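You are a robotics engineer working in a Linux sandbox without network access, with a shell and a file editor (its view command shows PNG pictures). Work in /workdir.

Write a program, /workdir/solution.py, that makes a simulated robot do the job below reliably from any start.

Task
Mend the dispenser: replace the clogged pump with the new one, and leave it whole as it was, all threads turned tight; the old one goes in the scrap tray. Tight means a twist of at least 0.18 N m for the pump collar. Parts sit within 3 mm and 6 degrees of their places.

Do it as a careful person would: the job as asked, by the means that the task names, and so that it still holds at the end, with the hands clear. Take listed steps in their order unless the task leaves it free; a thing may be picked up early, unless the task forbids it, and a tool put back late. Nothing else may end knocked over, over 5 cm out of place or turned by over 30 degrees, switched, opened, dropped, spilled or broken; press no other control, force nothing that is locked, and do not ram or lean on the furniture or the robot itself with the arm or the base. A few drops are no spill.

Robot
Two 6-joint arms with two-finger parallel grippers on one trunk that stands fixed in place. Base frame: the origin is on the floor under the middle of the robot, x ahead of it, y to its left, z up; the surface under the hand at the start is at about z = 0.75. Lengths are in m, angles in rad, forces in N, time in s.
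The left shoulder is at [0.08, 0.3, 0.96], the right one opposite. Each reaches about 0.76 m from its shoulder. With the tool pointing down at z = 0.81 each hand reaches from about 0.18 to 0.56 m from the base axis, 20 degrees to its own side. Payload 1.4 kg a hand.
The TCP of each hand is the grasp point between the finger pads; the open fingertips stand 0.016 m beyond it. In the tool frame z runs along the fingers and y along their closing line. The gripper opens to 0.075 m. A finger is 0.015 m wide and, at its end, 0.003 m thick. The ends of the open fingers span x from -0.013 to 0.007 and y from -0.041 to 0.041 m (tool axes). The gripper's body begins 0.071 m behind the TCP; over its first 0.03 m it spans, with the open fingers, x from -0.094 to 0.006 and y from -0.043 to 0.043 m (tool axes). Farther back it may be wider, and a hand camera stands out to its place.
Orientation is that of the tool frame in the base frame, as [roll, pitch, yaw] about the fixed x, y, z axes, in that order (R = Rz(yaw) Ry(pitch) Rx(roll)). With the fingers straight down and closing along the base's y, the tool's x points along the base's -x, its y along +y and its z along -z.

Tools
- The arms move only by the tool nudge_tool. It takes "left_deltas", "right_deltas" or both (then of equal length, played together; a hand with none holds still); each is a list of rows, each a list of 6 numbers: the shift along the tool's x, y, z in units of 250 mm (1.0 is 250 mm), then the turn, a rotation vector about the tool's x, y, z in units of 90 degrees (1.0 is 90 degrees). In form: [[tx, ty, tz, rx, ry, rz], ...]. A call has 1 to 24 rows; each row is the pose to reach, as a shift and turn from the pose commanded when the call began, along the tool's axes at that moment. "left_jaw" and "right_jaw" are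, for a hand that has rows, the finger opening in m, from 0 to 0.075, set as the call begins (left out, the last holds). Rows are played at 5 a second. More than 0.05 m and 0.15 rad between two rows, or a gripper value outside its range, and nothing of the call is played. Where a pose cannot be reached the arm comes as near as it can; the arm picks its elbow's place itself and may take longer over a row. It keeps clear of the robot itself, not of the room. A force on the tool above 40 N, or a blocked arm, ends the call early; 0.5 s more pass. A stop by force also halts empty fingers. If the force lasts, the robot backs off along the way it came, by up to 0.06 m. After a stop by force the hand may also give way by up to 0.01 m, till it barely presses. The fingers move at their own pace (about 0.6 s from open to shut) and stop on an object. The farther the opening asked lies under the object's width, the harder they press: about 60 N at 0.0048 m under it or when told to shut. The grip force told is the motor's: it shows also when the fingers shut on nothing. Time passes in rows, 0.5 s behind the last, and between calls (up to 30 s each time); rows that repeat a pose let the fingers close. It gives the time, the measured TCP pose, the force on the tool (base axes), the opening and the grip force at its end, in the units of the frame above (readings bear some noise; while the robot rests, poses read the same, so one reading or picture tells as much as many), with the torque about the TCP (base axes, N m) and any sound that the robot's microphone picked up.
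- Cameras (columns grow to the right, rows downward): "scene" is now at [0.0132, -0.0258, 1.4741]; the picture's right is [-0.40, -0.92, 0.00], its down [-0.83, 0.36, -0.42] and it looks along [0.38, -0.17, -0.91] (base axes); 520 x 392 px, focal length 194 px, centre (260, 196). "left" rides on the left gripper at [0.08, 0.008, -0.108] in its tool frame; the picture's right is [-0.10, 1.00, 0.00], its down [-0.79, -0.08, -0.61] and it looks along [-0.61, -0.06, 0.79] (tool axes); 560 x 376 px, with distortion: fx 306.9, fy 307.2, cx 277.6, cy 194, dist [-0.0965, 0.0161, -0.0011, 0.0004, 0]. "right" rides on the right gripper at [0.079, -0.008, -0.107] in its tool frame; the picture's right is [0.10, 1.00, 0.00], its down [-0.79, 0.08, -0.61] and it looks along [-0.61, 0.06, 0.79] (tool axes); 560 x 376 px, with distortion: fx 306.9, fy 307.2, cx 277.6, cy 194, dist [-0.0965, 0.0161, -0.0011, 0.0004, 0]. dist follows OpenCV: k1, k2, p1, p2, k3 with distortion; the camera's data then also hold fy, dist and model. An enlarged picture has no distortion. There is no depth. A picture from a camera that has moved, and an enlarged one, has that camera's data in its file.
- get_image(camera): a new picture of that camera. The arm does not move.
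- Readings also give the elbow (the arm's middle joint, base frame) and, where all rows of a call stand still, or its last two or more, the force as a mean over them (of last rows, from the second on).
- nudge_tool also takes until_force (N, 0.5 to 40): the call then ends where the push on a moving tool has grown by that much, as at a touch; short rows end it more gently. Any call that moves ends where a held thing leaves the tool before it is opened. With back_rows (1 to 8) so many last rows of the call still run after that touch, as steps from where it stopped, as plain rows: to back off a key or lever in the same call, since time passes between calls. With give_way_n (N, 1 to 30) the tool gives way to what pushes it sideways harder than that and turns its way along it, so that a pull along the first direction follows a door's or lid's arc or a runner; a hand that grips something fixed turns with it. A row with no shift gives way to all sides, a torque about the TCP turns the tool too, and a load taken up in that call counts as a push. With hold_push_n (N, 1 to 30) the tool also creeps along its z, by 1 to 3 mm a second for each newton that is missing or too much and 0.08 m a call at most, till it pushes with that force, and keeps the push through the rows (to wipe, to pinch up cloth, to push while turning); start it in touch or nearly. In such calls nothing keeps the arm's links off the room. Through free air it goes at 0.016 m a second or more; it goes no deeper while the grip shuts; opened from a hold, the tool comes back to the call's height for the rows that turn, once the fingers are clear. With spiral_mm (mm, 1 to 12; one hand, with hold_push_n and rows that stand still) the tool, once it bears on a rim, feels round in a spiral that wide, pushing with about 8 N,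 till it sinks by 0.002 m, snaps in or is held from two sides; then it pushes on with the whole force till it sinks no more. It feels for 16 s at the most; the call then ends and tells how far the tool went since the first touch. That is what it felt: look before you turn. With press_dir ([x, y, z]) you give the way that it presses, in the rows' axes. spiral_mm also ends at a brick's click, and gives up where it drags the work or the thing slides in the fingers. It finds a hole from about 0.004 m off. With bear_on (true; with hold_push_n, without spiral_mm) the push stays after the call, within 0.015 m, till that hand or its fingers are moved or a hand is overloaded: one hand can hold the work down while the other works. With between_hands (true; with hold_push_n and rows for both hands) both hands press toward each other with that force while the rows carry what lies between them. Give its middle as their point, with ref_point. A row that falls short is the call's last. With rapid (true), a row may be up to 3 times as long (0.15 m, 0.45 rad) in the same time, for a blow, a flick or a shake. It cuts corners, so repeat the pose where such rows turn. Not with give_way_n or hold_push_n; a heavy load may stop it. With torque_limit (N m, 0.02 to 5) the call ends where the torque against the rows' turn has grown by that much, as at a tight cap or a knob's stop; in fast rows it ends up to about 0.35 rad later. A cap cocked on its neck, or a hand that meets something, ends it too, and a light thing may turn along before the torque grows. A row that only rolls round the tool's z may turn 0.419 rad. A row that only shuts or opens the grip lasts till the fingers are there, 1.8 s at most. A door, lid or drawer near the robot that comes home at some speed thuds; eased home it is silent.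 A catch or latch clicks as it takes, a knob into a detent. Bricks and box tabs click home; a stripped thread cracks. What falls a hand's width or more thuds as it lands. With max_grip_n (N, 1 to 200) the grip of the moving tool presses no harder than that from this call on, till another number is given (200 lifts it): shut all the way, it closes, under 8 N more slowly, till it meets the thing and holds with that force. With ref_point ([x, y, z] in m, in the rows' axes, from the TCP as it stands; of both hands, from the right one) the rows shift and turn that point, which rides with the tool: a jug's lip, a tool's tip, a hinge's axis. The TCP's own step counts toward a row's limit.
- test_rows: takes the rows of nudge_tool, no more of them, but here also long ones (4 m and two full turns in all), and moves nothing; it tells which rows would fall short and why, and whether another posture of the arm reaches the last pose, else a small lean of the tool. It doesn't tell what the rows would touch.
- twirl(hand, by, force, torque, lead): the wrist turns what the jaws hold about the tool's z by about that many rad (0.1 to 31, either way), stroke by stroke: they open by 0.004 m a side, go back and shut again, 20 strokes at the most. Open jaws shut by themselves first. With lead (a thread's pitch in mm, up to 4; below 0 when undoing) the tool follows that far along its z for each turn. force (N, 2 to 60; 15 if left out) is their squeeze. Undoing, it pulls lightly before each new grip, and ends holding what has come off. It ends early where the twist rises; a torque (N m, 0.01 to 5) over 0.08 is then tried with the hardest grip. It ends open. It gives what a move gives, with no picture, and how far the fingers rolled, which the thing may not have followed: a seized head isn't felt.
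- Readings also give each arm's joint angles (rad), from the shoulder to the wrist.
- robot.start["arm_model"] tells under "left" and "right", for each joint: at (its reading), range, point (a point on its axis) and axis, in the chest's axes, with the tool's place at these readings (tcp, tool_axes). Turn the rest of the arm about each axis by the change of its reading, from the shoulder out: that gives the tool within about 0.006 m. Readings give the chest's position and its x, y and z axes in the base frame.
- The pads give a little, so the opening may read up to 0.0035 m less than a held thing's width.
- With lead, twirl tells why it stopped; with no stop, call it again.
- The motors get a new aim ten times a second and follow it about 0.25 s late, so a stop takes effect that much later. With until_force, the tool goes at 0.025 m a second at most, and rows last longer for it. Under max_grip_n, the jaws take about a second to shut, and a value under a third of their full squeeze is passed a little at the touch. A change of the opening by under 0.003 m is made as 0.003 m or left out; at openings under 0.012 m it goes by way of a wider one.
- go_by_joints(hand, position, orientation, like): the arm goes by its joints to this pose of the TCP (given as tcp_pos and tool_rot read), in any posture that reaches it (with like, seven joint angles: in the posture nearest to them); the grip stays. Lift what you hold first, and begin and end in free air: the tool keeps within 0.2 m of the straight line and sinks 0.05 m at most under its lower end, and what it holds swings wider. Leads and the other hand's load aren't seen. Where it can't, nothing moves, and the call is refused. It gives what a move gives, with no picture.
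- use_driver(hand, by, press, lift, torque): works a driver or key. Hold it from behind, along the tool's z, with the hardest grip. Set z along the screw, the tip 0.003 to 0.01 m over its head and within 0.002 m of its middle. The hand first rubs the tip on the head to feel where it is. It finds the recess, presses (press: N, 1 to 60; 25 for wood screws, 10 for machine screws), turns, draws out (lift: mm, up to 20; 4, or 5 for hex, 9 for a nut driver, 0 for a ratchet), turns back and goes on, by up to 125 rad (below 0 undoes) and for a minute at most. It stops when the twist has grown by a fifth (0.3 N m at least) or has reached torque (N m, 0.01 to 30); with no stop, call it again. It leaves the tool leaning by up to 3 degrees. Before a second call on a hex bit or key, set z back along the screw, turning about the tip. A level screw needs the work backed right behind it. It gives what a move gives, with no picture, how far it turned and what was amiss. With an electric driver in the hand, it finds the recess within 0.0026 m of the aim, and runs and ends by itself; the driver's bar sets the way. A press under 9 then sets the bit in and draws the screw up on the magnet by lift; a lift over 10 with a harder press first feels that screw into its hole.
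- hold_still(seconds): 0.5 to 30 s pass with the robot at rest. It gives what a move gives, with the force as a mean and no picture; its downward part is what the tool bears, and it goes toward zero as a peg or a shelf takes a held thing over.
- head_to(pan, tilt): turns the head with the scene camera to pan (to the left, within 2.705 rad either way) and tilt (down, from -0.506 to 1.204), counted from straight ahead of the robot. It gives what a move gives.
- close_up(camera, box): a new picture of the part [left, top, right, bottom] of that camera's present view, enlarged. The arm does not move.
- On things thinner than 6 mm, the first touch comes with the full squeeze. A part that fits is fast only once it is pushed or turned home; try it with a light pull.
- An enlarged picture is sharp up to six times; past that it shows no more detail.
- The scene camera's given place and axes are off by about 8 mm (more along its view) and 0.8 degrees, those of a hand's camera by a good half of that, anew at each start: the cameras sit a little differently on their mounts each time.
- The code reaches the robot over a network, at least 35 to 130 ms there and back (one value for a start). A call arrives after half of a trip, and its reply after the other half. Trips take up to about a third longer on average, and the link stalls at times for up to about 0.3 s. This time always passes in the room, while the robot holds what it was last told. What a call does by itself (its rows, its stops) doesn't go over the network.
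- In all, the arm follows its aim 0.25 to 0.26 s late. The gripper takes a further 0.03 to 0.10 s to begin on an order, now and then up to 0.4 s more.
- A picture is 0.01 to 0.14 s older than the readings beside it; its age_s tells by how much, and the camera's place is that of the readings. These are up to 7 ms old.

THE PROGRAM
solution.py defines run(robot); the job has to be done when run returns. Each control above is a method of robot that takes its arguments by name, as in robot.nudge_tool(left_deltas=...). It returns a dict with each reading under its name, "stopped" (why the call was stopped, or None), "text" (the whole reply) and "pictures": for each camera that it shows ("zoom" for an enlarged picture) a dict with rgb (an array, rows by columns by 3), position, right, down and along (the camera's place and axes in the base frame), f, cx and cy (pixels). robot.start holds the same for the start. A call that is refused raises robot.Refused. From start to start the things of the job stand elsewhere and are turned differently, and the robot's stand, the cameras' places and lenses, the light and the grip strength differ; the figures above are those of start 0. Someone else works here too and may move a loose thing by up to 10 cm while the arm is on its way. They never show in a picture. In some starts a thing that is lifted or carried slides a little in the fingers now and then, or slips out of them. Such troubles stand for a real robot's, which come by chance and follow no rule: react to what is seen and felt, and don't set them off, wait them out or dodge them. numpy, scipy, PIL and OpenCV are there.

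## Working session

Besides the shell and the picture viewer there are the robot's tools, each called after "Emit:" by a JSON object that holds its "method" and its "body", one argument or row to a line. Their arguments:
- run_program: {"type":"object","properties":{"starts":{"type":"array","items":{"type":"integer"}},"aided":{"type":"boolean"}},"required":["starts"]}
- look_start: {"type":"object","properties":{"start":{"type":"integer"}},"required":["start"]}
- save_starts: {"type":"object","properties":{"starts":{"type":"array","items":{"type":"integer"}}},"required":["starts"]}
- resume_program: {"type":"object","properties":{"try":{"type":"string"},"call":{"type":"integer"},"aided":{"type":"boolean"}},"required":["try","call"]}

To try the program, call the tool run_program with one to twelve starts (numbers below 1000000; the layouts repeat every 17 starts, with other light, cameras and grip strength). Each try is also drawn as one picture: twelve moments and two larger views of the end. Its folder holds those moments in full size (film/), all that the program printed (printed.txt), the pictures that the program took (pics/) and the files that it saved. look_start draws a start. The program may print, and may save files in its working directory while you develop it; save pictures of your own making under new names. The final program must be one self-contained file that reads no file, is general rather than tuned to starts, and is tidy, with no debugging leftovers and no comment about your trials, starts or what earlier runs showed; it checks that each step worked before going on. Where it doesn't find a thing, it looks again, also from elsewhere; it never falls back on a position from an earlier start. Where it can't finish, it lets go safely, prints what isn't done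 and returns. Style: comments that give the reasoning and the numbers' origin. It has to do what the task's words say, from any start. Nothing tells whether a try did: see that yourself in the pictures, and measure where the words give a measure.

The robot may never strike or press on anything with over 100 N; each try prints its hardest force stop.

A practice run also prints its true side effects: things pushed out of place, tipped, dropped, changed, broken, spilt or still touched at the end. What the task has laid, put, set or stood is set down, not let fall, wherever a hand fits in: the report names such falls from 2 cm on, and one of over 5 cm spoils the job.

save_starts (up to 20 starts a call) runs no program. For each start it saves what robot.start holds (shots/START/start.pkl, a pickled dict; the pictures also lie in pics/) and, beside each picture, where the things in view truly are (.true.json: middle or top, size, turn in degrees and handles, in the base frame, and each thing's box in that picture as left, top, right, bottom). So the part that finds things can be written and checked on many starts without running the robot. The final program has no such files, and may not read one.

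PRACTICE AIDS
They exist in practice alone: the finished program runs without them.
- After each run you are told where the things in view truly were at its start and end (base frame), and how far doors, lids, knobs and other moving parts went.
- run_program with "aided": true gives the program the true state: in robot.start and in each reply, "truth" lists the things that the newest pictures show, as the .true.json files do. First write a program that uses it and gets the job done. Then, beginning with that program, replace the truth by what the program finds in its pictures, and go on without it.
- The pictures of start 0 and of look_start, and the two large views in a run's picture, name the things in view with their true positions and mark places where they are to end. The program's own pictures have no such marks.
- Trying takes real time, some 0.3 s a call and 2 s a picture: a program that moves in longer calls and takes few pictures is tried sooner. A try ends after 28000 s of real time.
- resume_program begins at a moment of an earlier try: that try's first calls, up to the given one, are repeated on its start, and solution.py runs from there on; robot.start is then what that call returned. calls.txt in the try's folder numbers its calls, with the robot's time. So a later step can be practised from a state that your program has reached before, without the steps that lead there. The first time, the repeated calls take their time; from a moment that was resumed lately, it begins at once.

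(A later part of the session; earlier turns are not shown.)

```bash
cd /workdir; cat src/40_* src/50_*
```

```text
# ------------------------------------------------------------------- world

def doubt(xy, z, tilt, yaw):
    """Standard deviations of a frame, from mm and degrees."""
    return np.array([xy * MM, xy * MM, z * MM, tilt * DEG, tilt * DEG, yaw * DEG])


class World:
    """A Kalman filter over where the hands, cameras and things truly are.

    The hands lie up to 20 mm and 7 degrees from their readings. That error is
    kept as joint offsets, sag under the arm's weight, an offset of the tool and
    a small rest that holds only near the present posture. Each thing hangs on
    a parent (the room, a hand or another thing). Every picture improves all."""

    ARM_DOUBT = np.r_[np.array([0.8, 2.5, 2.5, 3, 1.5, 2.2]) * DEG, np.array([0.15, 0.15, 0.5, 1]) * DEG,
                      doubt(2.5, 5, 0.7, 0.7)]
    REST_DOUBT = doubt(1.5, 1.5, 0.45, 0.45)
    SEATED = doubt(0.1, 0.1, 0.1, 0.5)

    def __init__(self, start):
        chest = np.array(start["chest position"])
        self.chains = {h: Chain(start["arm_model"][h], chest) for h in HANDS}
        self.x, self.P, self.slots = np.zeros(0), np.zeros((0, 0)), {}
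        self.things, self.mounts, self.readings, self.read, self.q, self.levers = {}, {}, start, {}, {}, {}
        self.reset("scene", np.r_[8 * MM, 8 * MM, 15 * MM, [0.8 * DEG] * 3])  # as the task gives it
        self.scene_told = np.eye(4)
        for hand in HANDS:
            self.reset(hand, self.ARM_DOUBT)
            self.reset(hand + " rest", self.REST_DOUBT)
        self.note(start)
        for name in ("scrap", "spares", "bottle"):  # out of sight under the floor till they are found
            self.put(name, None, shift(z=-1), doubt(0, 0, 0, 0))
        for name in ("old pump", "collar", "head", "cover"):
            self.put(name, "bottle", shift(z=SEAT[name]), self.SEATED)
        self.put("new pump", "spares", shift(z=SPARE_SEAT), doubt(1, 0.5, 1, 1))
        self.told_mounts = {h: inv(self.read[h]) @ View(start["pictures"][h]).told for h in HANDS}
        for hand in HANDS:
            self.fit_mount(hand, View(start["pictures"][hand]))

    def reset(self, slot, sigma):
        if slot not in self.slots:
            self.slots[slot] = len(self.x) + np.arange(len(sigma))
            self.x, self.P = np.pad(self.x, (0, len(sigma))), np.pad(self.P, (0, len(sigma)))
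        k = self.slots[slot]
        self.x[k], self.P[k], self.P[:, k] = 0, 0, 0
        self.P[k, k] = sigma ** 2

    def loosen(self, slot, sigma, axes=np.eye(4)):
        """Adds doubt; for a thing, `axes` (in its own frame) are those that it may have moved along and about."""
        R, k = axes[:3, :3], self.slots[slot]
        spread = np.block([[R, np.cross(axes[:3, 3], R.T).T], [0 * R, R]]) * sigma
        self.P[np.ix_(k, k)] += spread @ spread.T

    @contextmanager
    def supposing(self):
        """Whatever is put or taken in within this block is forgotten after it."""
        known = dict(self.things), self.x.copy(), self.P.copy()
        try:
            yield
        finally:
            self.things, self.x, self.P = known

    def note(self, reply):
        """Takes in new readings. The rest of a hand's error fades as its joints move on."""
        if "left_tcp_pos" not in reply:
            return
        self.readings = reply
        for hand in HANDS:
            q = np.array(reply[hand + "_joint angles"])[Chain.JOINTS]
            travel = norm(q - self.q.get(hand, q))
            if travel > 0.004:  # more than the readings' noise
                keep, k = np.exp(-travel / 1.5 - 0.02), self.slots[hand + " rest"]
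                self.x[k] *= keep
                self.P[k] *= keep
                self.P[:, k] *= keep
                self.loosen(hand + " rest", self.REST_DOUBT * np.sqrt(1 - keep ** 2))
            self.q[hand], self.levers[hand] = q, self.lever(hand, q)
            roll, pitch, yaw = reply[hand + "_tool_rot"]
            R = rotation([0, 0, yaw]) @ rotation([0, pitch, 0]) @ rotation([roll, 0, 0])
            self.read[hand] = frame(R, reply[hand + "_tcp_pos"])

    def lever(self, hand, q):
        """How the arm's error terms shift and turn the tool (base axes) in a posture."""
        T, points, J = self.chains[hand].forward(q)
        # Rough link masses (kg), their middles and the joint that carries each.
        links = ((1.4, points[1:3].mean(0), 1), (1.0, points[2:4].mean(0), 2), (0.7, points[4], 3),
                 (0.8, apply(T, [-0.035, 0, -0.1]), 5))
        load = [sum(9.8 * mass * np.cross(middle - points[j], -UP) @ J[3:, j] for mass, middle, k in links if k >= j)
                for j in range(1, 5)]
        return np.hstack([J, J[:, 1:5] * load, np.kron(np.eye(2), T[:3, :3])])

    def width(self, hand):
        return self.readings[hand + "_width"]

    def pose(self, name, x=None):
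        """The true frame of a hand or a thing."""
        x = self.x if x is None else x
        if name is None:
            return np.eye(4)
        if name in HANDS:
            error = self.levers[name] @ x[self.slots[name]] + x[self.slots[name + " rest"]]
            T = self.read[name]
            return frame(rotation(error[3:]) @ T[:3, :3], T[:3, 3] + error[:3])
        parent, T = self.things[name]
        return self.pose(parent, x) @ T @ twist(x[self.slots[name]])

    def place(self, name):
        return self.pose(name)[:3, 3]

    def between(self, parent, name):
        return inv(self.pose(parent)) @ self.pose(name)

    def camera(self, name, x=None):
        x = self.x if x is None else x
        if name == "scene":
            return self.scene_told @ twist(x[self.slots["scene"]])
        return self.pose(name, x) @ self.mounts[name]

    def note_view(self, camera, view):
        """Takes in the camera frame that came with a picture; it has more digits than the readings."""
        if camera == "scene":
            self.scene_told = view.told
        else:
            self.read[camera] = view.told @ inv(self.told_mounts[camera])
        return view

    def as_read(self, hand, goal):
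        """What the readings will say when the hand truly is at the goal."""
        q, _ = self.chains[hand].solve(goal, self.q[hand])
        for _ in range(2):
            keep = np.exp(-norm(q - self.q[hand]) / 1.5)
            error = self.lever(hand, q) @ self.x[self.slots[hand]] + keep * self.x[self.slots[hand + " rest"]]
            read = frame(rotation(-error[3:]) @ goal[:3, :3], goal[:3, 3] - error[:3])
            q, _ = self.chains[hand].solve(read, q)
        return read

    def put(self, name, parent, T, sigma):
        """Hangs a thing on a parent, at T in the parent's frame."""
        self.things[name] = parent, T
        self.reset(name, sigma)

    def rehang(self, name, parent, turn=0.0):
        """Hangs a thing on another parent, where it is; turned about its axis if so told."""
        S, k = spin(turn), self.slots[name]
        T, A = self.between(parent, name) @ S, np.eye(len(self.x))
        A[k] = slopes(lambda x: untwist(inv(self.pose(parent, x) @ T) @ self.pose(name, x) @ S), self.x)[1]
        self.things[name], self.x[k], self.P = (parent, T), 0, A @ self.P @ A.T

    def observe(self, function, sigma):
        """Takes in that function(state) is zero, give or take sigma."""
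        miss, J = slopes(function, self.x)
        gain = self.P @ J.T @ np.linalg.inv(J @ self.P @ J.T + np.diag(np.square(sigma)))
        self.x, self.P = self.x - gain @ miss, self.P - gain @ J @ self.P

    def stands(self, name):
        """Takes in that a thing was let go upright on the table."""
        self.rehang(name, None)
        self.loosen(name, doubt(1, 3, 2, 1))
        self.observe(lambda x: self.pose(name, x)[2, [0, 1, 3]] - [0, 0, TABLE_Z], [0.1 * DEG, 0.1 * DEG, 0.2 * MM])

    def gripped(self, hand, name):
        """Takes in that the jaws have shut on a thing: its axis then lies midway between them."""
        self.rehang(name, hand)
        self.loosen(name, np.r_[0.5 * MM, 3 * MM, 0.5 * MM, 2 * DEG, DEG, 2 * DEG], self.between(name, hand))
        self.loosen(hand + " rest", doubt(0.7, 0.5, 0.2, 0.2))

        def skew(x):
            T = inv(self.pose(hand, x)) @ self.pose(name, x)
            axis, foot = T[:3, 2], T[:3, 3]
            square = np.sin(4 * np.arctan2(T[1, 0], T[1, 1])) / 4 if name == "bottle" else 0  # its sides are flat
            return np.r_[(foot - axis * (axis @ foot))[1], axis[1], square]

        self.observe(skew, [0.5 * MM, DEG, DEG])

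    def shake(self, name, far):
        """Adds the doubt that a thing has moved by about `far` metres in the way that it is free to."""
        parent, turn = self.parent(name), far / 0.04
        if parent in HANDS:  # it can slide and swing between the pads
            sigma = np.r_[far, 0.05 * far, far, 0.05 * turn, turn, 0.2 * turn]
            self.loosen(name, sigma, self.between(name, parent))
        elif parent is None:
            self.loosen(name, np.r_[far, far, 0, 0, 0, turn / 2], frame(self.pose(name)[:3, :3].T))

    def parent(self, name):
        return self.things[name][0] if name in self.things else "lost"

    def root(self, name):
        """The thing that carries it on the table or in a hand; maybe itself."""
        return self.root(self.parent(name)) if self.parent(name) in self.things else name

    def held(self, hand):
        return next((name for name in self.things if self.parent(name) == hand), None)

    def bulk(self, name):
        """(solid, frame) pairs of a hand or a thing."""
        if name in HANDS:
            wrist = self.pose(name) @ ROLL_AXIS @ spin(-self.q[name][-1])
            return hand_bulk(self.pose(name), self.width(name)) + [(solid, wrist) for solid in WRIST]
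        return [(solid, self.pose(name)) for solid in SHAPES[name]]

    def skin(self, *names):
        return skin([pair for name in names for pair in self.bulk(name)])

    def family(self, name):
        """A thing and all that sits on it."""
        return [name] + [n for child in self.things if self.parent(child) == name for n in self.family(child)]

    def finger_frames(self, hand, T):
        return {side: T @ shift(y=side * self.width(hand) / 2) for side in FINGERS}

    def fit_mount(self, hand, view):
        """Finds where a hand's camera sits from the fingers that it sees."""
        mount = self.told_mounts[hand]
        sigma = doubt(5, 6, 0.45, 0.45)  # as the task gives it

        def scene(z):
            T = inv(mount @ twist(sigma * z))
            return self.finger_frames(hand, T), [(PALM[0], T)]

        self.mounts[hand] = mount @ twist(sigma * best_fit(view, FINGERS, scene, 6).z)

    def match(self, camera, view, names):
        """Fits the named things to a picture; everything else only hides them.

        Returns the fit, and how its z changes the state."""
        others = [n for n in self.things if n not in names]
        eye = inv(self.camera(camera))
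        fixed = [(solid, eye @ self.pose(n)) for n in others for solid in SHAPES[n] if not solid.clear]
        for hand in HANDS:
            T = eye @ self.pose(hand)
            fixed += [(solid, T) for solid in (PALM[:1] if hand == camera else PALM)]
            fixed += [(solid, F) for side, F in self.finger_frames(hand, T).items() for solid in FINGERS[side]]

        def frames(x):
            eye = inv(self.camera(camera, x))
            return {name: eye @ self.pose(name, x) for name in names}

        # Only those few directions of the state matter that move the things in this picture.
        values, vectors = np.linalg.eigh(self.P)
        root = vectors * np.sqrt(np.maximum(values, 0))
        now = frames(self.x)
        moves = lambda x: np.concatenate([untwist(inv(now[n]) @ T) * np.repeat([1, 0.05], 3)
                                          for n, T in frames(x).items()])
        _, sizes, ways = np.linalg.svd(slopes(moves, self.x)[1] @ root, full_matrices=False)
        basis = root @ ways[sizes > min(0.03 * MM, sizes[0] / 2)].T
        scene = lambda z: (frames(self.x + basis @ z), fixed)
        return best_fit(view, {n: SHAPES[n] for n in names}, scene, basis.shape[1]), basis

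    def accept(self, fit, basis):
        self.x = self.x + basis @ fit.z
        self.P = self.P - basis @ (np.eye(len(fit.z)) - fit.covariance) @ basis.T



# ------------------------------------------------------------------- space

ROOMY = 0.025  # m: more room than this round a hand is no better


def best(options, room, least=-np.inf, complaint=None):
    """Of (cost, option) pairs, the option whose room less its cost is greatest, if it has the least room needed."""
    top, choice = -np.inf, None
    for cost, option in sorted(options, key=lambda pair: pair[0]):
        if ROOMY - cost <= top:
            break
        has = room(option)
        if has >= least and has - cost > top:
            top, choice = has - cost, option
    if choice is None:
        raise Trouble(complaint)
    return choice


class Space:
    """Where a hand can go: its reach, the table, and what stands on it."""

    CELL = 0.005
    CELLS = lattice(np.arange(0, 0.85, CELL), np.arange(-0.7, 0.7, CELL), [TABLE_Z])[:, :, 0]
    CLUTTER_TOP = TABLE_Z + 0.28  # things that are not known count as tall as the leaflet
    # The plate that carries the arms and the arms' feet, as far out as the robot refuses rows there.
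    ROBOT = [(box((-200, 165), (-410, 410), (600, 855)), np.eye(4))] + [
        (lathe((855, 90), (1000, 90), x=60), shift(y=y)) for y in (-0.3, 0.3)]

    def __init__(self, world):
        self.world = world
        self.to_edge = self.to_clutter = np.ones(self.CELLS.shape[:2])

    def chart(self, view):
        """Maps the table from the scene camera: what is neither wood nor a known thing is clutter."""
        world, eye = self.world, self.world.camera("scene")
        pixels = view.pixels(apply(inv(eye), self.CELLS))
        wood = (likeness("wood", view.colours(pixels)) > 0.5) & view.holds(pixels)
        known = np.zeros(wood.size, bool)
        for name in [*world.things, *HANDS]:
            for solid, T in world.bulk(name):
                known |= solid.hides(apply(inv(T), eye[:3, 3]), apply(inv(T), self.CELLS.reshape(-1, 3)), -0.01)
        speck = np.ones((4, 4), np.uint8)  # knots and stains are under 2 cm across
        _, labels, stats, _ = cv2.connectedComponentsWithStats(cv2.morphologyEx(np.uint8(wood), cv2.MORPH_OPEN, speck))
        if len(stats) < 2:
            raise Trouble("the table is not in sight")
        top = np.uint8(labels == 1 + stats[1:, cv2.CC_STAT_AREA].argmax())
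        table = cv2.fillConvexPoly(np.zeros_like(top), cv2.convexHull(cv2.findNonZero(top)), 1)
        known = known.reshape(wood.shape)
        clutter = cv2.morphologyEx(table * ~wood * ~known, cv2.MORPH_OPEN, speck)
        clutter |= known * cv2.morphologyEx(clutter, cv2.MORPH_CLOSE, np.ones((1, 31), np.uint8))  # it goes on behind them
        distance = lambda mask: self.CELL * cv2.distanceTransform(mask, cv2.DIST_L2, 5)
        self.to_edge, self.to_clutter = distance(table), distance(1 - clutter) - distance(clutter)

    def read_map(self, chart, points):
        index = np.round((np.asarray(points)[..., :2] - self.CELLS[0, 0, :2]) / self.CELL).astype(int)
        return chart[tuple(np.moveaxis(np.clip(index, 0, np.array(chart.shape) - 1), -1, 0))]

    def gap(self, points, obstacles):
        clutter = self.read_map(self.to_clutter, points[points[:, 2] < self.CLUTTER_TOP])
        return min([clutter.min(initial=ROOMY)] + [solid.gap(T, points) for solid, T in obstacles])

    def obstacles(self, skip):
        names = [name for name in [*self.world.things, *HANDS] if name not in skip]
        return self.ROBOT + [pair for name in names for pair in self.world.bulk(name)]

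    def room(self, hand, frames, opening, skip=(), floor=-0.03):
        """The least room (m) that a hand has in these frames, with what it holds; less near the end of its reach.

        skip: names that don't count as obstacles. It gives up at `floor`."""
        world = self.world
        load = world.family(hand)
        obstacles = self.obstacles([*load, *skip])
        own = skin(hand_bulk(np.eye(4), opening))
        points = np.vstack([own, apply(inv(world.pose(hand)), world.skin(*load[1:]))])
        least = ROOMY
        for T in frames:
            # The true joints are up to 0.08 rad from the read ones.
            least = min(least, 0.12 * (world.chains[hand].ease(T) - 0.08))
            if least > floor:
                placed = apply(T, points)
                least = min(least, self.gap(placed, obstacles), 10 * (placed[:len(own), 2].min() - TABLE_Z))
            if least <= floor:
                break
        return least

    def sight(self, hand, T, skip):
        """The room round the line from a hand's camera to its fingers, as far as things are concerned."""
        line = apply(T, np.linspace(0.2, 1, 9)[:, None] * self.world.mounts[hand][:3, 3])
        return min(solid.gap(F, line) for solid, F in self.obstacles([*skip, *HANDS]))

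    def route(self, hand, goal, opening, skip=()):
        """Frames to pass through to the goal: straight if that is free, else higher or nearer the shoulder."""
        start, chain = self.world.pose(hand), self.world.chains[hand]
        ends = min(self.room(hand, [T], opening, skip) for T in (start, goal))
        raised = lambda T, z: shift(z=z - T[2, 3]) @ T

        def drawn_in(T, z):
            heading, lean, _ = angles_of(T)
            ahead = chain.ahead(T[:3, 3])
            position = chain.base * [1, 1, 0] + (0.33 + 0.15 * max(np.sin(lean), 0)) * toward(ahead) + z * UP
            return tool(position, ahead + wrap(heading - ahead) / 2, np.clip(lean, 20 * DEG, 70 * DEG))

        top = max(start[2, 3], goal[2, 3])
        routes = [(0, [goal])]
        for k, z in enumerate((top, top + 0.04, top + 0.09, top + 0.16)):
            cost = (k + 1) * 0.002
            routes += [(cost, [raised(start, z), raised(goal, z), goal]), (cost, [raised(start, z), goal]),
                       (cost, [raised(goal, z), goal])]
            if self.world.held(hand) != "bottle":
                routes += [(cost + 0.003, [drawn_in(start, z), goal]), (cost + 0.003, [drawn_in(goal, z), goal]),
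                           (cost + 0.005, [drawn_in(start, z), drawn_in(goal, z), goal])]

        def worth(stops):
            frames = [T for a, b in zip([start] + stops, stops) for T in chain.line(a, b, 0.025)]
            # A way can't be roomier than its ends, so it is judged against them.
            return min(self.room(hand, frames, opening, skip, ends - 0.03) + ROOMY - ends, ROOMY)

        return best(routes, worth, ROOMY - ends + min(ends, 0.004) - 0.004, f"the {hand} hand has no free way")
```

```bash
cd /workdir; cat src/60_* src/70_* src/80_*
```

```text
# --------------------------------------------------------------------- rig

FREE = np.zeros(3)  # no force on the tool


class Rig:
    """The robot, moved in true coordinates."""

    STIFFNESS = np.array([75, 75, 75, 10, 10, 10.0])  # N m / rad: the joints' torque over their lag
    ROW_UNITS = np.repeat([0.25, np.pi / 2], 3)

    def __init__(self, robot):
        self.robot, self.world = robot, World(robot.start)
        self.space = Space(self.world)
        self.aim = dict(self.world.read)  # the commanded poses, from which rows count
        self.heard = ""

    def call(self, name, **arguments):
        try:
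            reply = getattr(self.robot, name)(**arguments)
        except self.robot.Refused as refusal:
            raise Trouble(f"the robot refused {name}: {refusal}")
        self.world.note(reply)
        self.heard += str(reply.get("heard", ""))
        return reply

    def force(self, hand):
        return np.array(self.world.readings[hand + "_contact_force"])

    def play(self, hand, aims, jaw=None, **options):
        """Commands one pose after the other."""
        if jaw is not None:
            options[hand + "_jaw"] = float(jaw)
        for first in range(0, len(aims), 24):
            part = aims[first:first + 24]
            options[hand + "_deltas"] = [list(untwist(inv(self.aim[hand]) @ T) / self.ROW_UNITS) for T in part]
            reply = self.call("nudge_tool", **options)
            self.aim[hand] = part[-1]
            if reply["stopped"] or "out of reach" in reply["text"]:
                # A stop leaves both hands commanded to where they are.
                self.aim.update({h: self.world.read[h] for h in (HANDS if reply["stopped"] else [hand])})
                raise Trouble(f"the {hand} hand was stopped: {reply['stopped'] or 'out of reach'}")

    def aim_for(self, hand, goal, load):
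        """The command that brings a hand to a true frame.

        load: the force on the tool there, which the soft joints must be wound
        up against. With None they stay wound up as they are."""
        read, now, aim = self.world.as_read(hand, goal), self.world.read[hand], self.aim[hand]
        if load is None:
            return frame(read[:3, :3] @ now[:3, :3].T @ aim[:3, :3], aim[:3, 3] + read[:3, 3] - now[:3, 3])
        chain = self.world.chains[hand]
        q, _ = chain.solve(read, self.world.q[hand])
        T, _, J = chain.forward(q)
        return read @ inv(T) @ chain.forward(q - J[:3].T @ load / self.STIFFNESS)[0]

    def move(self, hand, *goals, load=None, pace=0.03, **options):
        """In straight lines through true frames, `pace` metres a row."""
        aims = [self.aim[hand]]
        for goal in goals:
            aims += self.world.chains[hand].line(aims[-1], self.aim_for(hand, goal, load), pace)
        self.play(hand, aims[1:] + aims[-1:] * (2 if len(aims) > 4 else 0), **options)  # a long move rings out

    def bear(self, hand, load):
        """Stays where it is, under this force on the tool."""
        self.move(hand, self.world.pose(hand), load=load, pace=0.008)

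    def settle(self, hand, goal, within=MM):
        """The soft joints stop short, so the rest of the way is asked for again."""
        for _ in range(4):
            now = self.world.pose(hand)
            miss = (goal - now)[:3, 3] * [1, 1, 0.4]  # friction holds the height more loosely
            if norm(miss) < within and norm(untwist(inv(now) @ goal)[3:]) < 15 * within:
                return
            if norm(self.force(hand)) > 14:  # friction and the bottle give up to 10 N
                self.bear(hand, FREE)
                raise Trouble(f"something is in the {hand} hand's way")
            self.move(hand, goal)

    def travel(self, hand, goal, jaw=None, load=FREE, skip=(), pace=0.03):
        """To a true frame by a free way."""
        opening = max(self.world.width(hand), jaw or 0)
        self.move(hand, *self.space.route(hand, goal, opening, skip), load=load, jaw=jaw, pace=pace)
        if norm(self.world.place(hand) - goal[:3, 3]) > 0.02:
            raise Trouble(f"something holds the {hand} hand back")

    def jaws(self, hand, opening, force=None):
        options = {} if force is None else {"max_grip_n": force}
        self.play(hand, [self.aim[hand]], opening, **options)
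        return self.world.width(hand)

    def lower(self, hand, goal, depth=0.012):
        """Down the vertical through a true frame till the hand is held up, `depth` past it at most.

        Returns how far above the frame it stopped. Friction both stalls the joints for a
        while and reads as up to 3 N, so it takes a stall and a push together."""
        above = lambda: self.world.place(hand)[2] - goal[2, 3]
        still, step = 0, 0.004
        while above() > -depth and still < (2 if self.force(hand)[2] > 3 else 12):
            before = above()
            self.move(hand, shift(z=before - step) @ goal, pace=0.004)
            still = still + 1 if before - above() < 0.35 * step else 0
        return above()


# ------------------------------------------------------------------- scout

class Scout(Rig):
    """The robot's eyes."""

    SEEN = 0.42  # share of an outline that lies on edges; where the thing isn't, chance gives up to 0.3
    SURE = 0.62  # below this, a wider search may well find a better place

    def __init__(self, robot):
        super().__init__(robot)
        self.lenses = {camera: View(picture) for camera, picture in robot.start["pictures"].items()}

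    def whole_picture(self, camera):
        return self.world.note_view(camera, View(self.call("get_image", camera=camera)["pictures"][camera]))

    def picture(self, camera, points, margin):
        """A picture, enlarged to some points of the room and `margin` metres round them."""
        lens, points = self.lenses[camera], apply(inv(self.world.camera(camera)), points)
        pixels, pad = lens.pixels(points), lens.f * margin / max(points[:, 2].min(), 0.05)
        low, high = np.clip([pixels.min(0) - pad, pixels.max(0) + pad], 0, lens.size)
        size = lens.size * np.clip(((high - low) / lens.size).max(), 1 / 6 if camera == "scene" else 1 / 3, 1)
        if size[0] > 0.85 * lens.size[0]:
            return self.whole_picture(camera)
        corner = np.clip((low + high - size) / 2, 0, lens.size - size)
        box = [int(v) for v in np.r_[corner, corner + size]]
        return self.world.note_view(camera, View(self.call("close_up", camera=camera, box=box)["pictures"]["zoom"]))

    def see(self, camera, *names, around=None, margin=0.012):
        """Looks at things and all that is on them. Returns the fit if they are there, give or take a little.

        around: points to enlarge the picture to, if not to all of these things."""
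        world = self.world
        roots = list(dict.fromkeys(map(world.root, names)))
        names = [name for root in roots for name in world.family(root)]
        view = self.picture(camera, world.skin(*names) if around is None else around, margin)
        tries, known = [], world.P
        for far in (0.5 * MM, 4 * MM, 15 * MM):
            world.P = known.copy()
            if camera in HANDS:  # the gears' play, and the picture's age
                world.loosen(camera + " rest", min(far, 3 * MM) * np.repeat([1, 4], 3))
            for root in roots:
                world.shake(root, far)
            fit, basis = world.match(camera, view, names)
            tries.append((fit.score - 3 * len(tries), world.P, fit, basis))
            if min(fit.share[root] for root in roots) > self.SURE:
                break
        _, world.P, fit, basis = max(tries, key=lambda entry: entry[0])
        if fit.found < self.SEEN or fit.score < 6:
            world.P = known
            return None
        world.accept(fit, basis)
        return fit

    def must_see(self, camera, name, *more, **options):
        """As see; the second picture, if one is needed, is a wider one."""
        fit = self.see(camera, name, *more, **options) or self.see(camera, name, *more, margin=0.04)
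        if not fit:
            raise Trouble(f"the {name} is not where it was")
        return fit

    def choose(self, camera, view, name, parent, frames, sigma):
        """Tries a thing in several frames on a picture, and keeps the best if it is good."""
        world, tries = self.world, []
        with world.supposing():
            for T in frames:
                world.put(name, parent, T, sigma)
                tries.append((T, *world.match(camera, view, world.family(world.root(name)))))
        T, fit, basis = max(tries, key=lambda entry: entry[1].score)
        if fit.found < self.SEEN or fit.share[name] < self.SEEN or fit.count[name] < 20:
            return None
        world.put(name, parent, T, sigma)
        world.accept(fit, basis)
        return fit

    def table_picture(self, pan=0.0):
        """The part of the table that the hands reach, and a little more."""
        self.call("head_to", pan=pan, tilt=1.1)
        self.whole_picture("scene")  # for where the camera is now
        return self.picture("scene", lattice([0.17, 0.7], [-0.62, 0.56], [TABLE_Z]).reshape(-1, 3), 0)

    def locate(self, name, overview):
        """Finds a thing that stands on the table anew, by its colour and then by its outline."""
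        for T in likely_places(overview, self.world.camera("scene"), name):
            view = self.picture("scene", skin([(solid, T) for solid in SHAPES[name]]), 0.04)
            # A fit finds its way from 8 degrees off. Of a square's four like turns, the last known one is kept.
            T = T @ spin(np.pi / 2 * round((yaw_of(self.world.pose(name)) - yaw_of(T)) / (np.pi / 2)) * (name == "bottle"))
            frames = [T @ spin(turn * DEG) for turn in range(-45, 45, 15)]
            if self.choose("scene", view, name, None, frames, doubt(10, 0.3, 0.1, 8)):
                self.world.loosen(name, doubt(8, 0, 0, 3))  # one view from afar is less sure than it seems
                return True
        return False


# ----------------------------------------------------------------- handler

# The jaws' opening on the way in and out, what they read on the thing (m), and their squeeze (N).
Grip = namedtuple("Grip", "opening width force")
GRIPS = {"bottle": Grip(0.075, 0.0575, 40), "cover": Grip(0.066, 0.052, 30), "head": Grip(0.04, 0.021, 25),
         "collar": Grip(0.048, 0.037, 45), "old pump": Grip(0.024, 0.007, 15), "new pump": Grip(0.024, 0.007, 15)}
BOTTLE_WEIGHT = 4.5  # N; the parts weigh next to nothing


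def grip_frame(name, T, heading, lean):
    """The tool frame for taking a thing that stands at T. The fingertips reach 16 mm past the TCP."""
    if name == "bottle":  # high enough for the camera to clear the table, short enough to clear the cover
        up, short = 76, 12 + 0.6 * (78 - lean / DEG)
    elif "pump" in name:  # by the stem, with the fingers' lowest corner 3 mm over the boss
        up, short = 118 + 16 * np.cos(lean) + 6 * np.sin(lean), 6.4 * np.sin(lean)
    else:  # the small parts as low as leaves 4 mm under the fingertips
        up, short = 72 if name == "cover" else 20, 0
    return tool(apply(T, up * MM * UP) - short * MM * toward(heading), heading, lean)


def ways_to_take(name, T):
    """(cost, heading, lean) of the grips on a thing that stands at T."""
    round_about = [(0, heading * DEG) for heading in range(0, 360, 15)]
    if name == "bottle":  # by its flat sides
        headings, leans = [(0, yaw_of(T) + k * np.pi / 2) for k in range(4)], (78, 68, 58)
    elif name == "head":  # with the nozzle between the fingers
        # Toward the camera it stands clear of them; the other way it has room only within 15 degrees.
        headings = [(abs(off) * 0.15 * MM, yaw_of(T) + (end + off) * DEG)
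                    for end, offs in ((90, range(-36, 37, 12)), (-90, (-12, 0, 12))) for off in offs]
        leans = 12, 22, 0
    else:
        # At 12 degrees an upright push runs through the wrist, so the soft joints don't tilt the hand.
        # The collar is taken square for the wrist to roll it, the old pump from the side to be laid down.
        headings = round_about
        leans = {"cover": (12, 22), "collar": (0, 8), "old pump": (70, 62), "new pump": (20, 30, 40, 50)}[name]
    return [(cost + k * 3 * MM, heading, lean * DEG) for cost, heading in headings for k, lean in enumerate(leans)]


class Handler(Scout):
    """Takes things, carries them and sets them down."""

    def __init__(self, robot):
        super().__init__(robot)
        self.fingers_at = dict.fromkeys(HANDS)  # the thing that is between a hand's fingers, gripped or not
        self.astray = set()  # things that have slipped out and not been seen since

    def rest(self, hand):
        """To the side and up, where the hand hides nothing of the table from the scene camera."""
        side = 1 if hand == "left" else -1
        if self.fingers_at[hand] and self.world.held(hand) in (None, "bottle"):
            raise Trouble(f"the {hand} hand is not clear of the {self.fingers_at[hand]}")
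        self.travel(hand, tool([0.26, 0.42 * side, 1.0], 30 * DEG * side, 25 * DEG))

    def awkward(self, hand, T):
        """A small cost for headings that take the wrist from its middle."""
        return 2 * MM * abs(wrap(angles_of(T)[0] - self.world.chains[hand].ahead(T[:3, 3])))

    def grip_room(self, hand, name, goal, lift=0.02):
        """The room for going in to a grip, for lifting from there, and for the camera to see it."""
        frames, skip = [goal, back(goal, 0.035), shift(z=lift) @ goal], self.world.family(self.world.root(name))
        sight = self.space.sight(hand, goal, skip) + 5 * MM
        return sight if sight < 0 else min(sight, self.space.room(hand, frames, GRIPS[name].opening, skip))

    def choose_grip(self, hands, name, ends=()):
        """The roomiest (hand, tool frame, end) for a thing.

        ends: (cost, frame) pairs; the grip must also serve with the thing at one of these."""
        T, lift, options = self.world.pose(name), self.way_up(name), []
        for hand in hands:
            for cost, heading, lean in ways_to_take(name, T):
                goal = grip_frame(name, T, heading, lean)
                options += [(cost + more + self.awkward(hand, goal) + self.awkward(hand, end @ inv(T) @ goal),
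                             (hand, goal, end)) for more, end in ends or [(0, T)]]

        def worth(option):
            hand, goal, end = option
            room = self.grip_room(hand, name, goal, lift)
            return min(room, self.grip_room(hand, name, end @ inv(T) @ goal)) if ends and room > 0 else room

        return best(options, worth, 0, f"there is no room to take the {name}")

    def stance(self, hand, goal, opening, distance):
        """A frame about so far before a grip, from which the camera sees the thing."""
        heading, lean, _ = angles_of(goal)
        options = [(abs(more) * 0.15 * MM + 0.02 * (1 - part),
                    back(tool(goal[:3, 3], heading, lean + more * DEG), part * distance))
                   for more in (0, -12, 12, -24, 24, -36) for part in (1, 0.75)]
        return best(options, lambda T: self.space.room(hand, [T], opening))

    def take(self, hand, name, goal):
        """Shuts the jaws on a thing, going in by stages and looking at each."""
        world, grip = self.world, GRIPS[name]
        on_it = inv(world.pose(name)) @ goal
        goal = lambda: world.pose(name) @ on_it
        family = world.family(world.root(name))
        if norm(world.place(hand) - goal()[:3, 3]) > 0.075:
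            self.travel(hand, self.stance(hand, goal(), grip.opening, 0.1), jaw=grip.opening)
            self.must_see(hand, name, margin=0.035)
        self.travel(hand, self.stance(hand, goal(), grip.opening, 0.045), jaw=grip.opening, pace=0.015)
        self.must_see(hand, name)
        self.move(hand, back(goal(), 0.03), pace=0.01)
        self.see(hand, name, around=world.skin(name))
        self.settle(hand, back(goal(), 0.028), 1.5 * MM)
        if self.space.room(hand, [goal()], grip.opening, family) < -3 * MM:
            raise Trouble(f"there is no room at the {name}")
        self.fingers_at[hand] = name
        self.move(hand, goal(), pace=0.008)
        self.see(hand, name, around=world.skin(name))
        self.settle(hand, goal())
        self.shut(hand, name)

    def shut(self, hand, name, force=None):
        grip = GRIPS[name]
        if abs(self.jaws(hand, 0, force or grip.force) - grip.width) > 2.5 * MM:
            raise Trouble(f"the jaws read {self.world.width(hand) / MM:.0f} mm on the {name}")

    def weight(self, hand):
        return -BOTTLE_WEIGHT * UP * (self.world.held(hand) == "bottle")

    def feel(self, hand):
        """Checks by the opening that the hand still has what it took."""
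        name = self.world.held(hand)
        if name and self.world.width(hand) < GRIPS[name].width - 3.5 * MM:
            self.world.rehang(name, None)
            self.astray.add(name)
            raise Trouble(f"the {name} slipped out of the {hand} hand")

    def inspect(self, hand):
        """Checks that the hand still has what it took, and sees how that lies in the fingers."""
        self.feel(hand)
        self.must_see(hand, self.world.held(hand))

    def holding(self, hand, T):
        """The tool frame that brings what the hand holds to T."""
        return T @ inv(self.world.between(hand, self.world.held(hand)))

    def facing(self, hand, T, heading):
        """T turned about the upright so that, with the held thing there, the hand has this heading."""
        turn = heading - angles_of(self.holding(hand, T))[0]
        return frame(rotation(turn * UP) @ T[:3, :3], T[:3, 3])

    def way_up(self, name):
        """How far a thing has to rise to be clear of what it sits in or on."""
        world = self.world
        own, others = world.skin(name), world.skin(*set(world.things) - set(world.family(name)))
        foot = own[own[:, 2].argmin()]
        near = norm(others[:, :2] - world.place(name)[:2]) < norm(own[:, :2] - world.place(name)[:2]).max() + 5 * MM
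        return max(others[near, 2].max(initial=0) + 0.012 - foot[2], 0.02)

    def lift(self, hand, start=None):
        """Lifts the held thing clear, up the vertical through the tool frame `start`."""
        now = self.world.pose(hand)
        start = now if start is None else shift(z=now[2, 3] - start[2, 3]) @ start
        self.move(hand, start, shift(z=self.way_up(self.world.held(hand))) @ start, load=self.weight(hand), pace=0.01)
        self.inspect(hand)

    def bring(self, hand, T, pace=0.03):
        """Carries the held thing to T."""
        self.travel(hand, self.holding(hand, T), load=self.weight(hand), pace=pace)
        self.inspect(hand)
        self.settle(hand, self.holding(hand, T), 2 * MM)

    def open(self, hand, onto=None, load=FREE):
        """Unwinds the soft joints first, or the hand would spring as it lets go. onto: what gets the held thing."""
        with suppress(Trouble):
            self.bear(hand, load)
        if self.world.held(hand):
            self.world.rehang(self.world.held(hand), onto)
        self.jaws(hand, GRIPS[self.fingers_at[hand]].opening)
        self.world.loosen(hand + " rest", doubt(1, 1, 0.4, 0.4))

    def back_off(self, hand):
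        self.move(hand, back(self.world.pose(hand), 0.04), load=FREE, pace=0.01)
        self.fingers_at[hand] = None

    def set_down(self, hand, T):
        """Stands the held thing on the table at T."""
        name = self.world.held(hand)
        self.bring(hand, shift(z=0.015) @ T, pace=0.015 if name == "bottle" else 0.03)
        if abs(self.lower(hand, self.holding(hand, T))) > 0.008:
            raise Trouble(f"the {name} does not rest on the table")
        self.feel(hand)
        self.open(hand)
        self.world.stands(name)
        self.see(hand, name)
        self.back_off(hand)
        self.must_see(hand, name)
```

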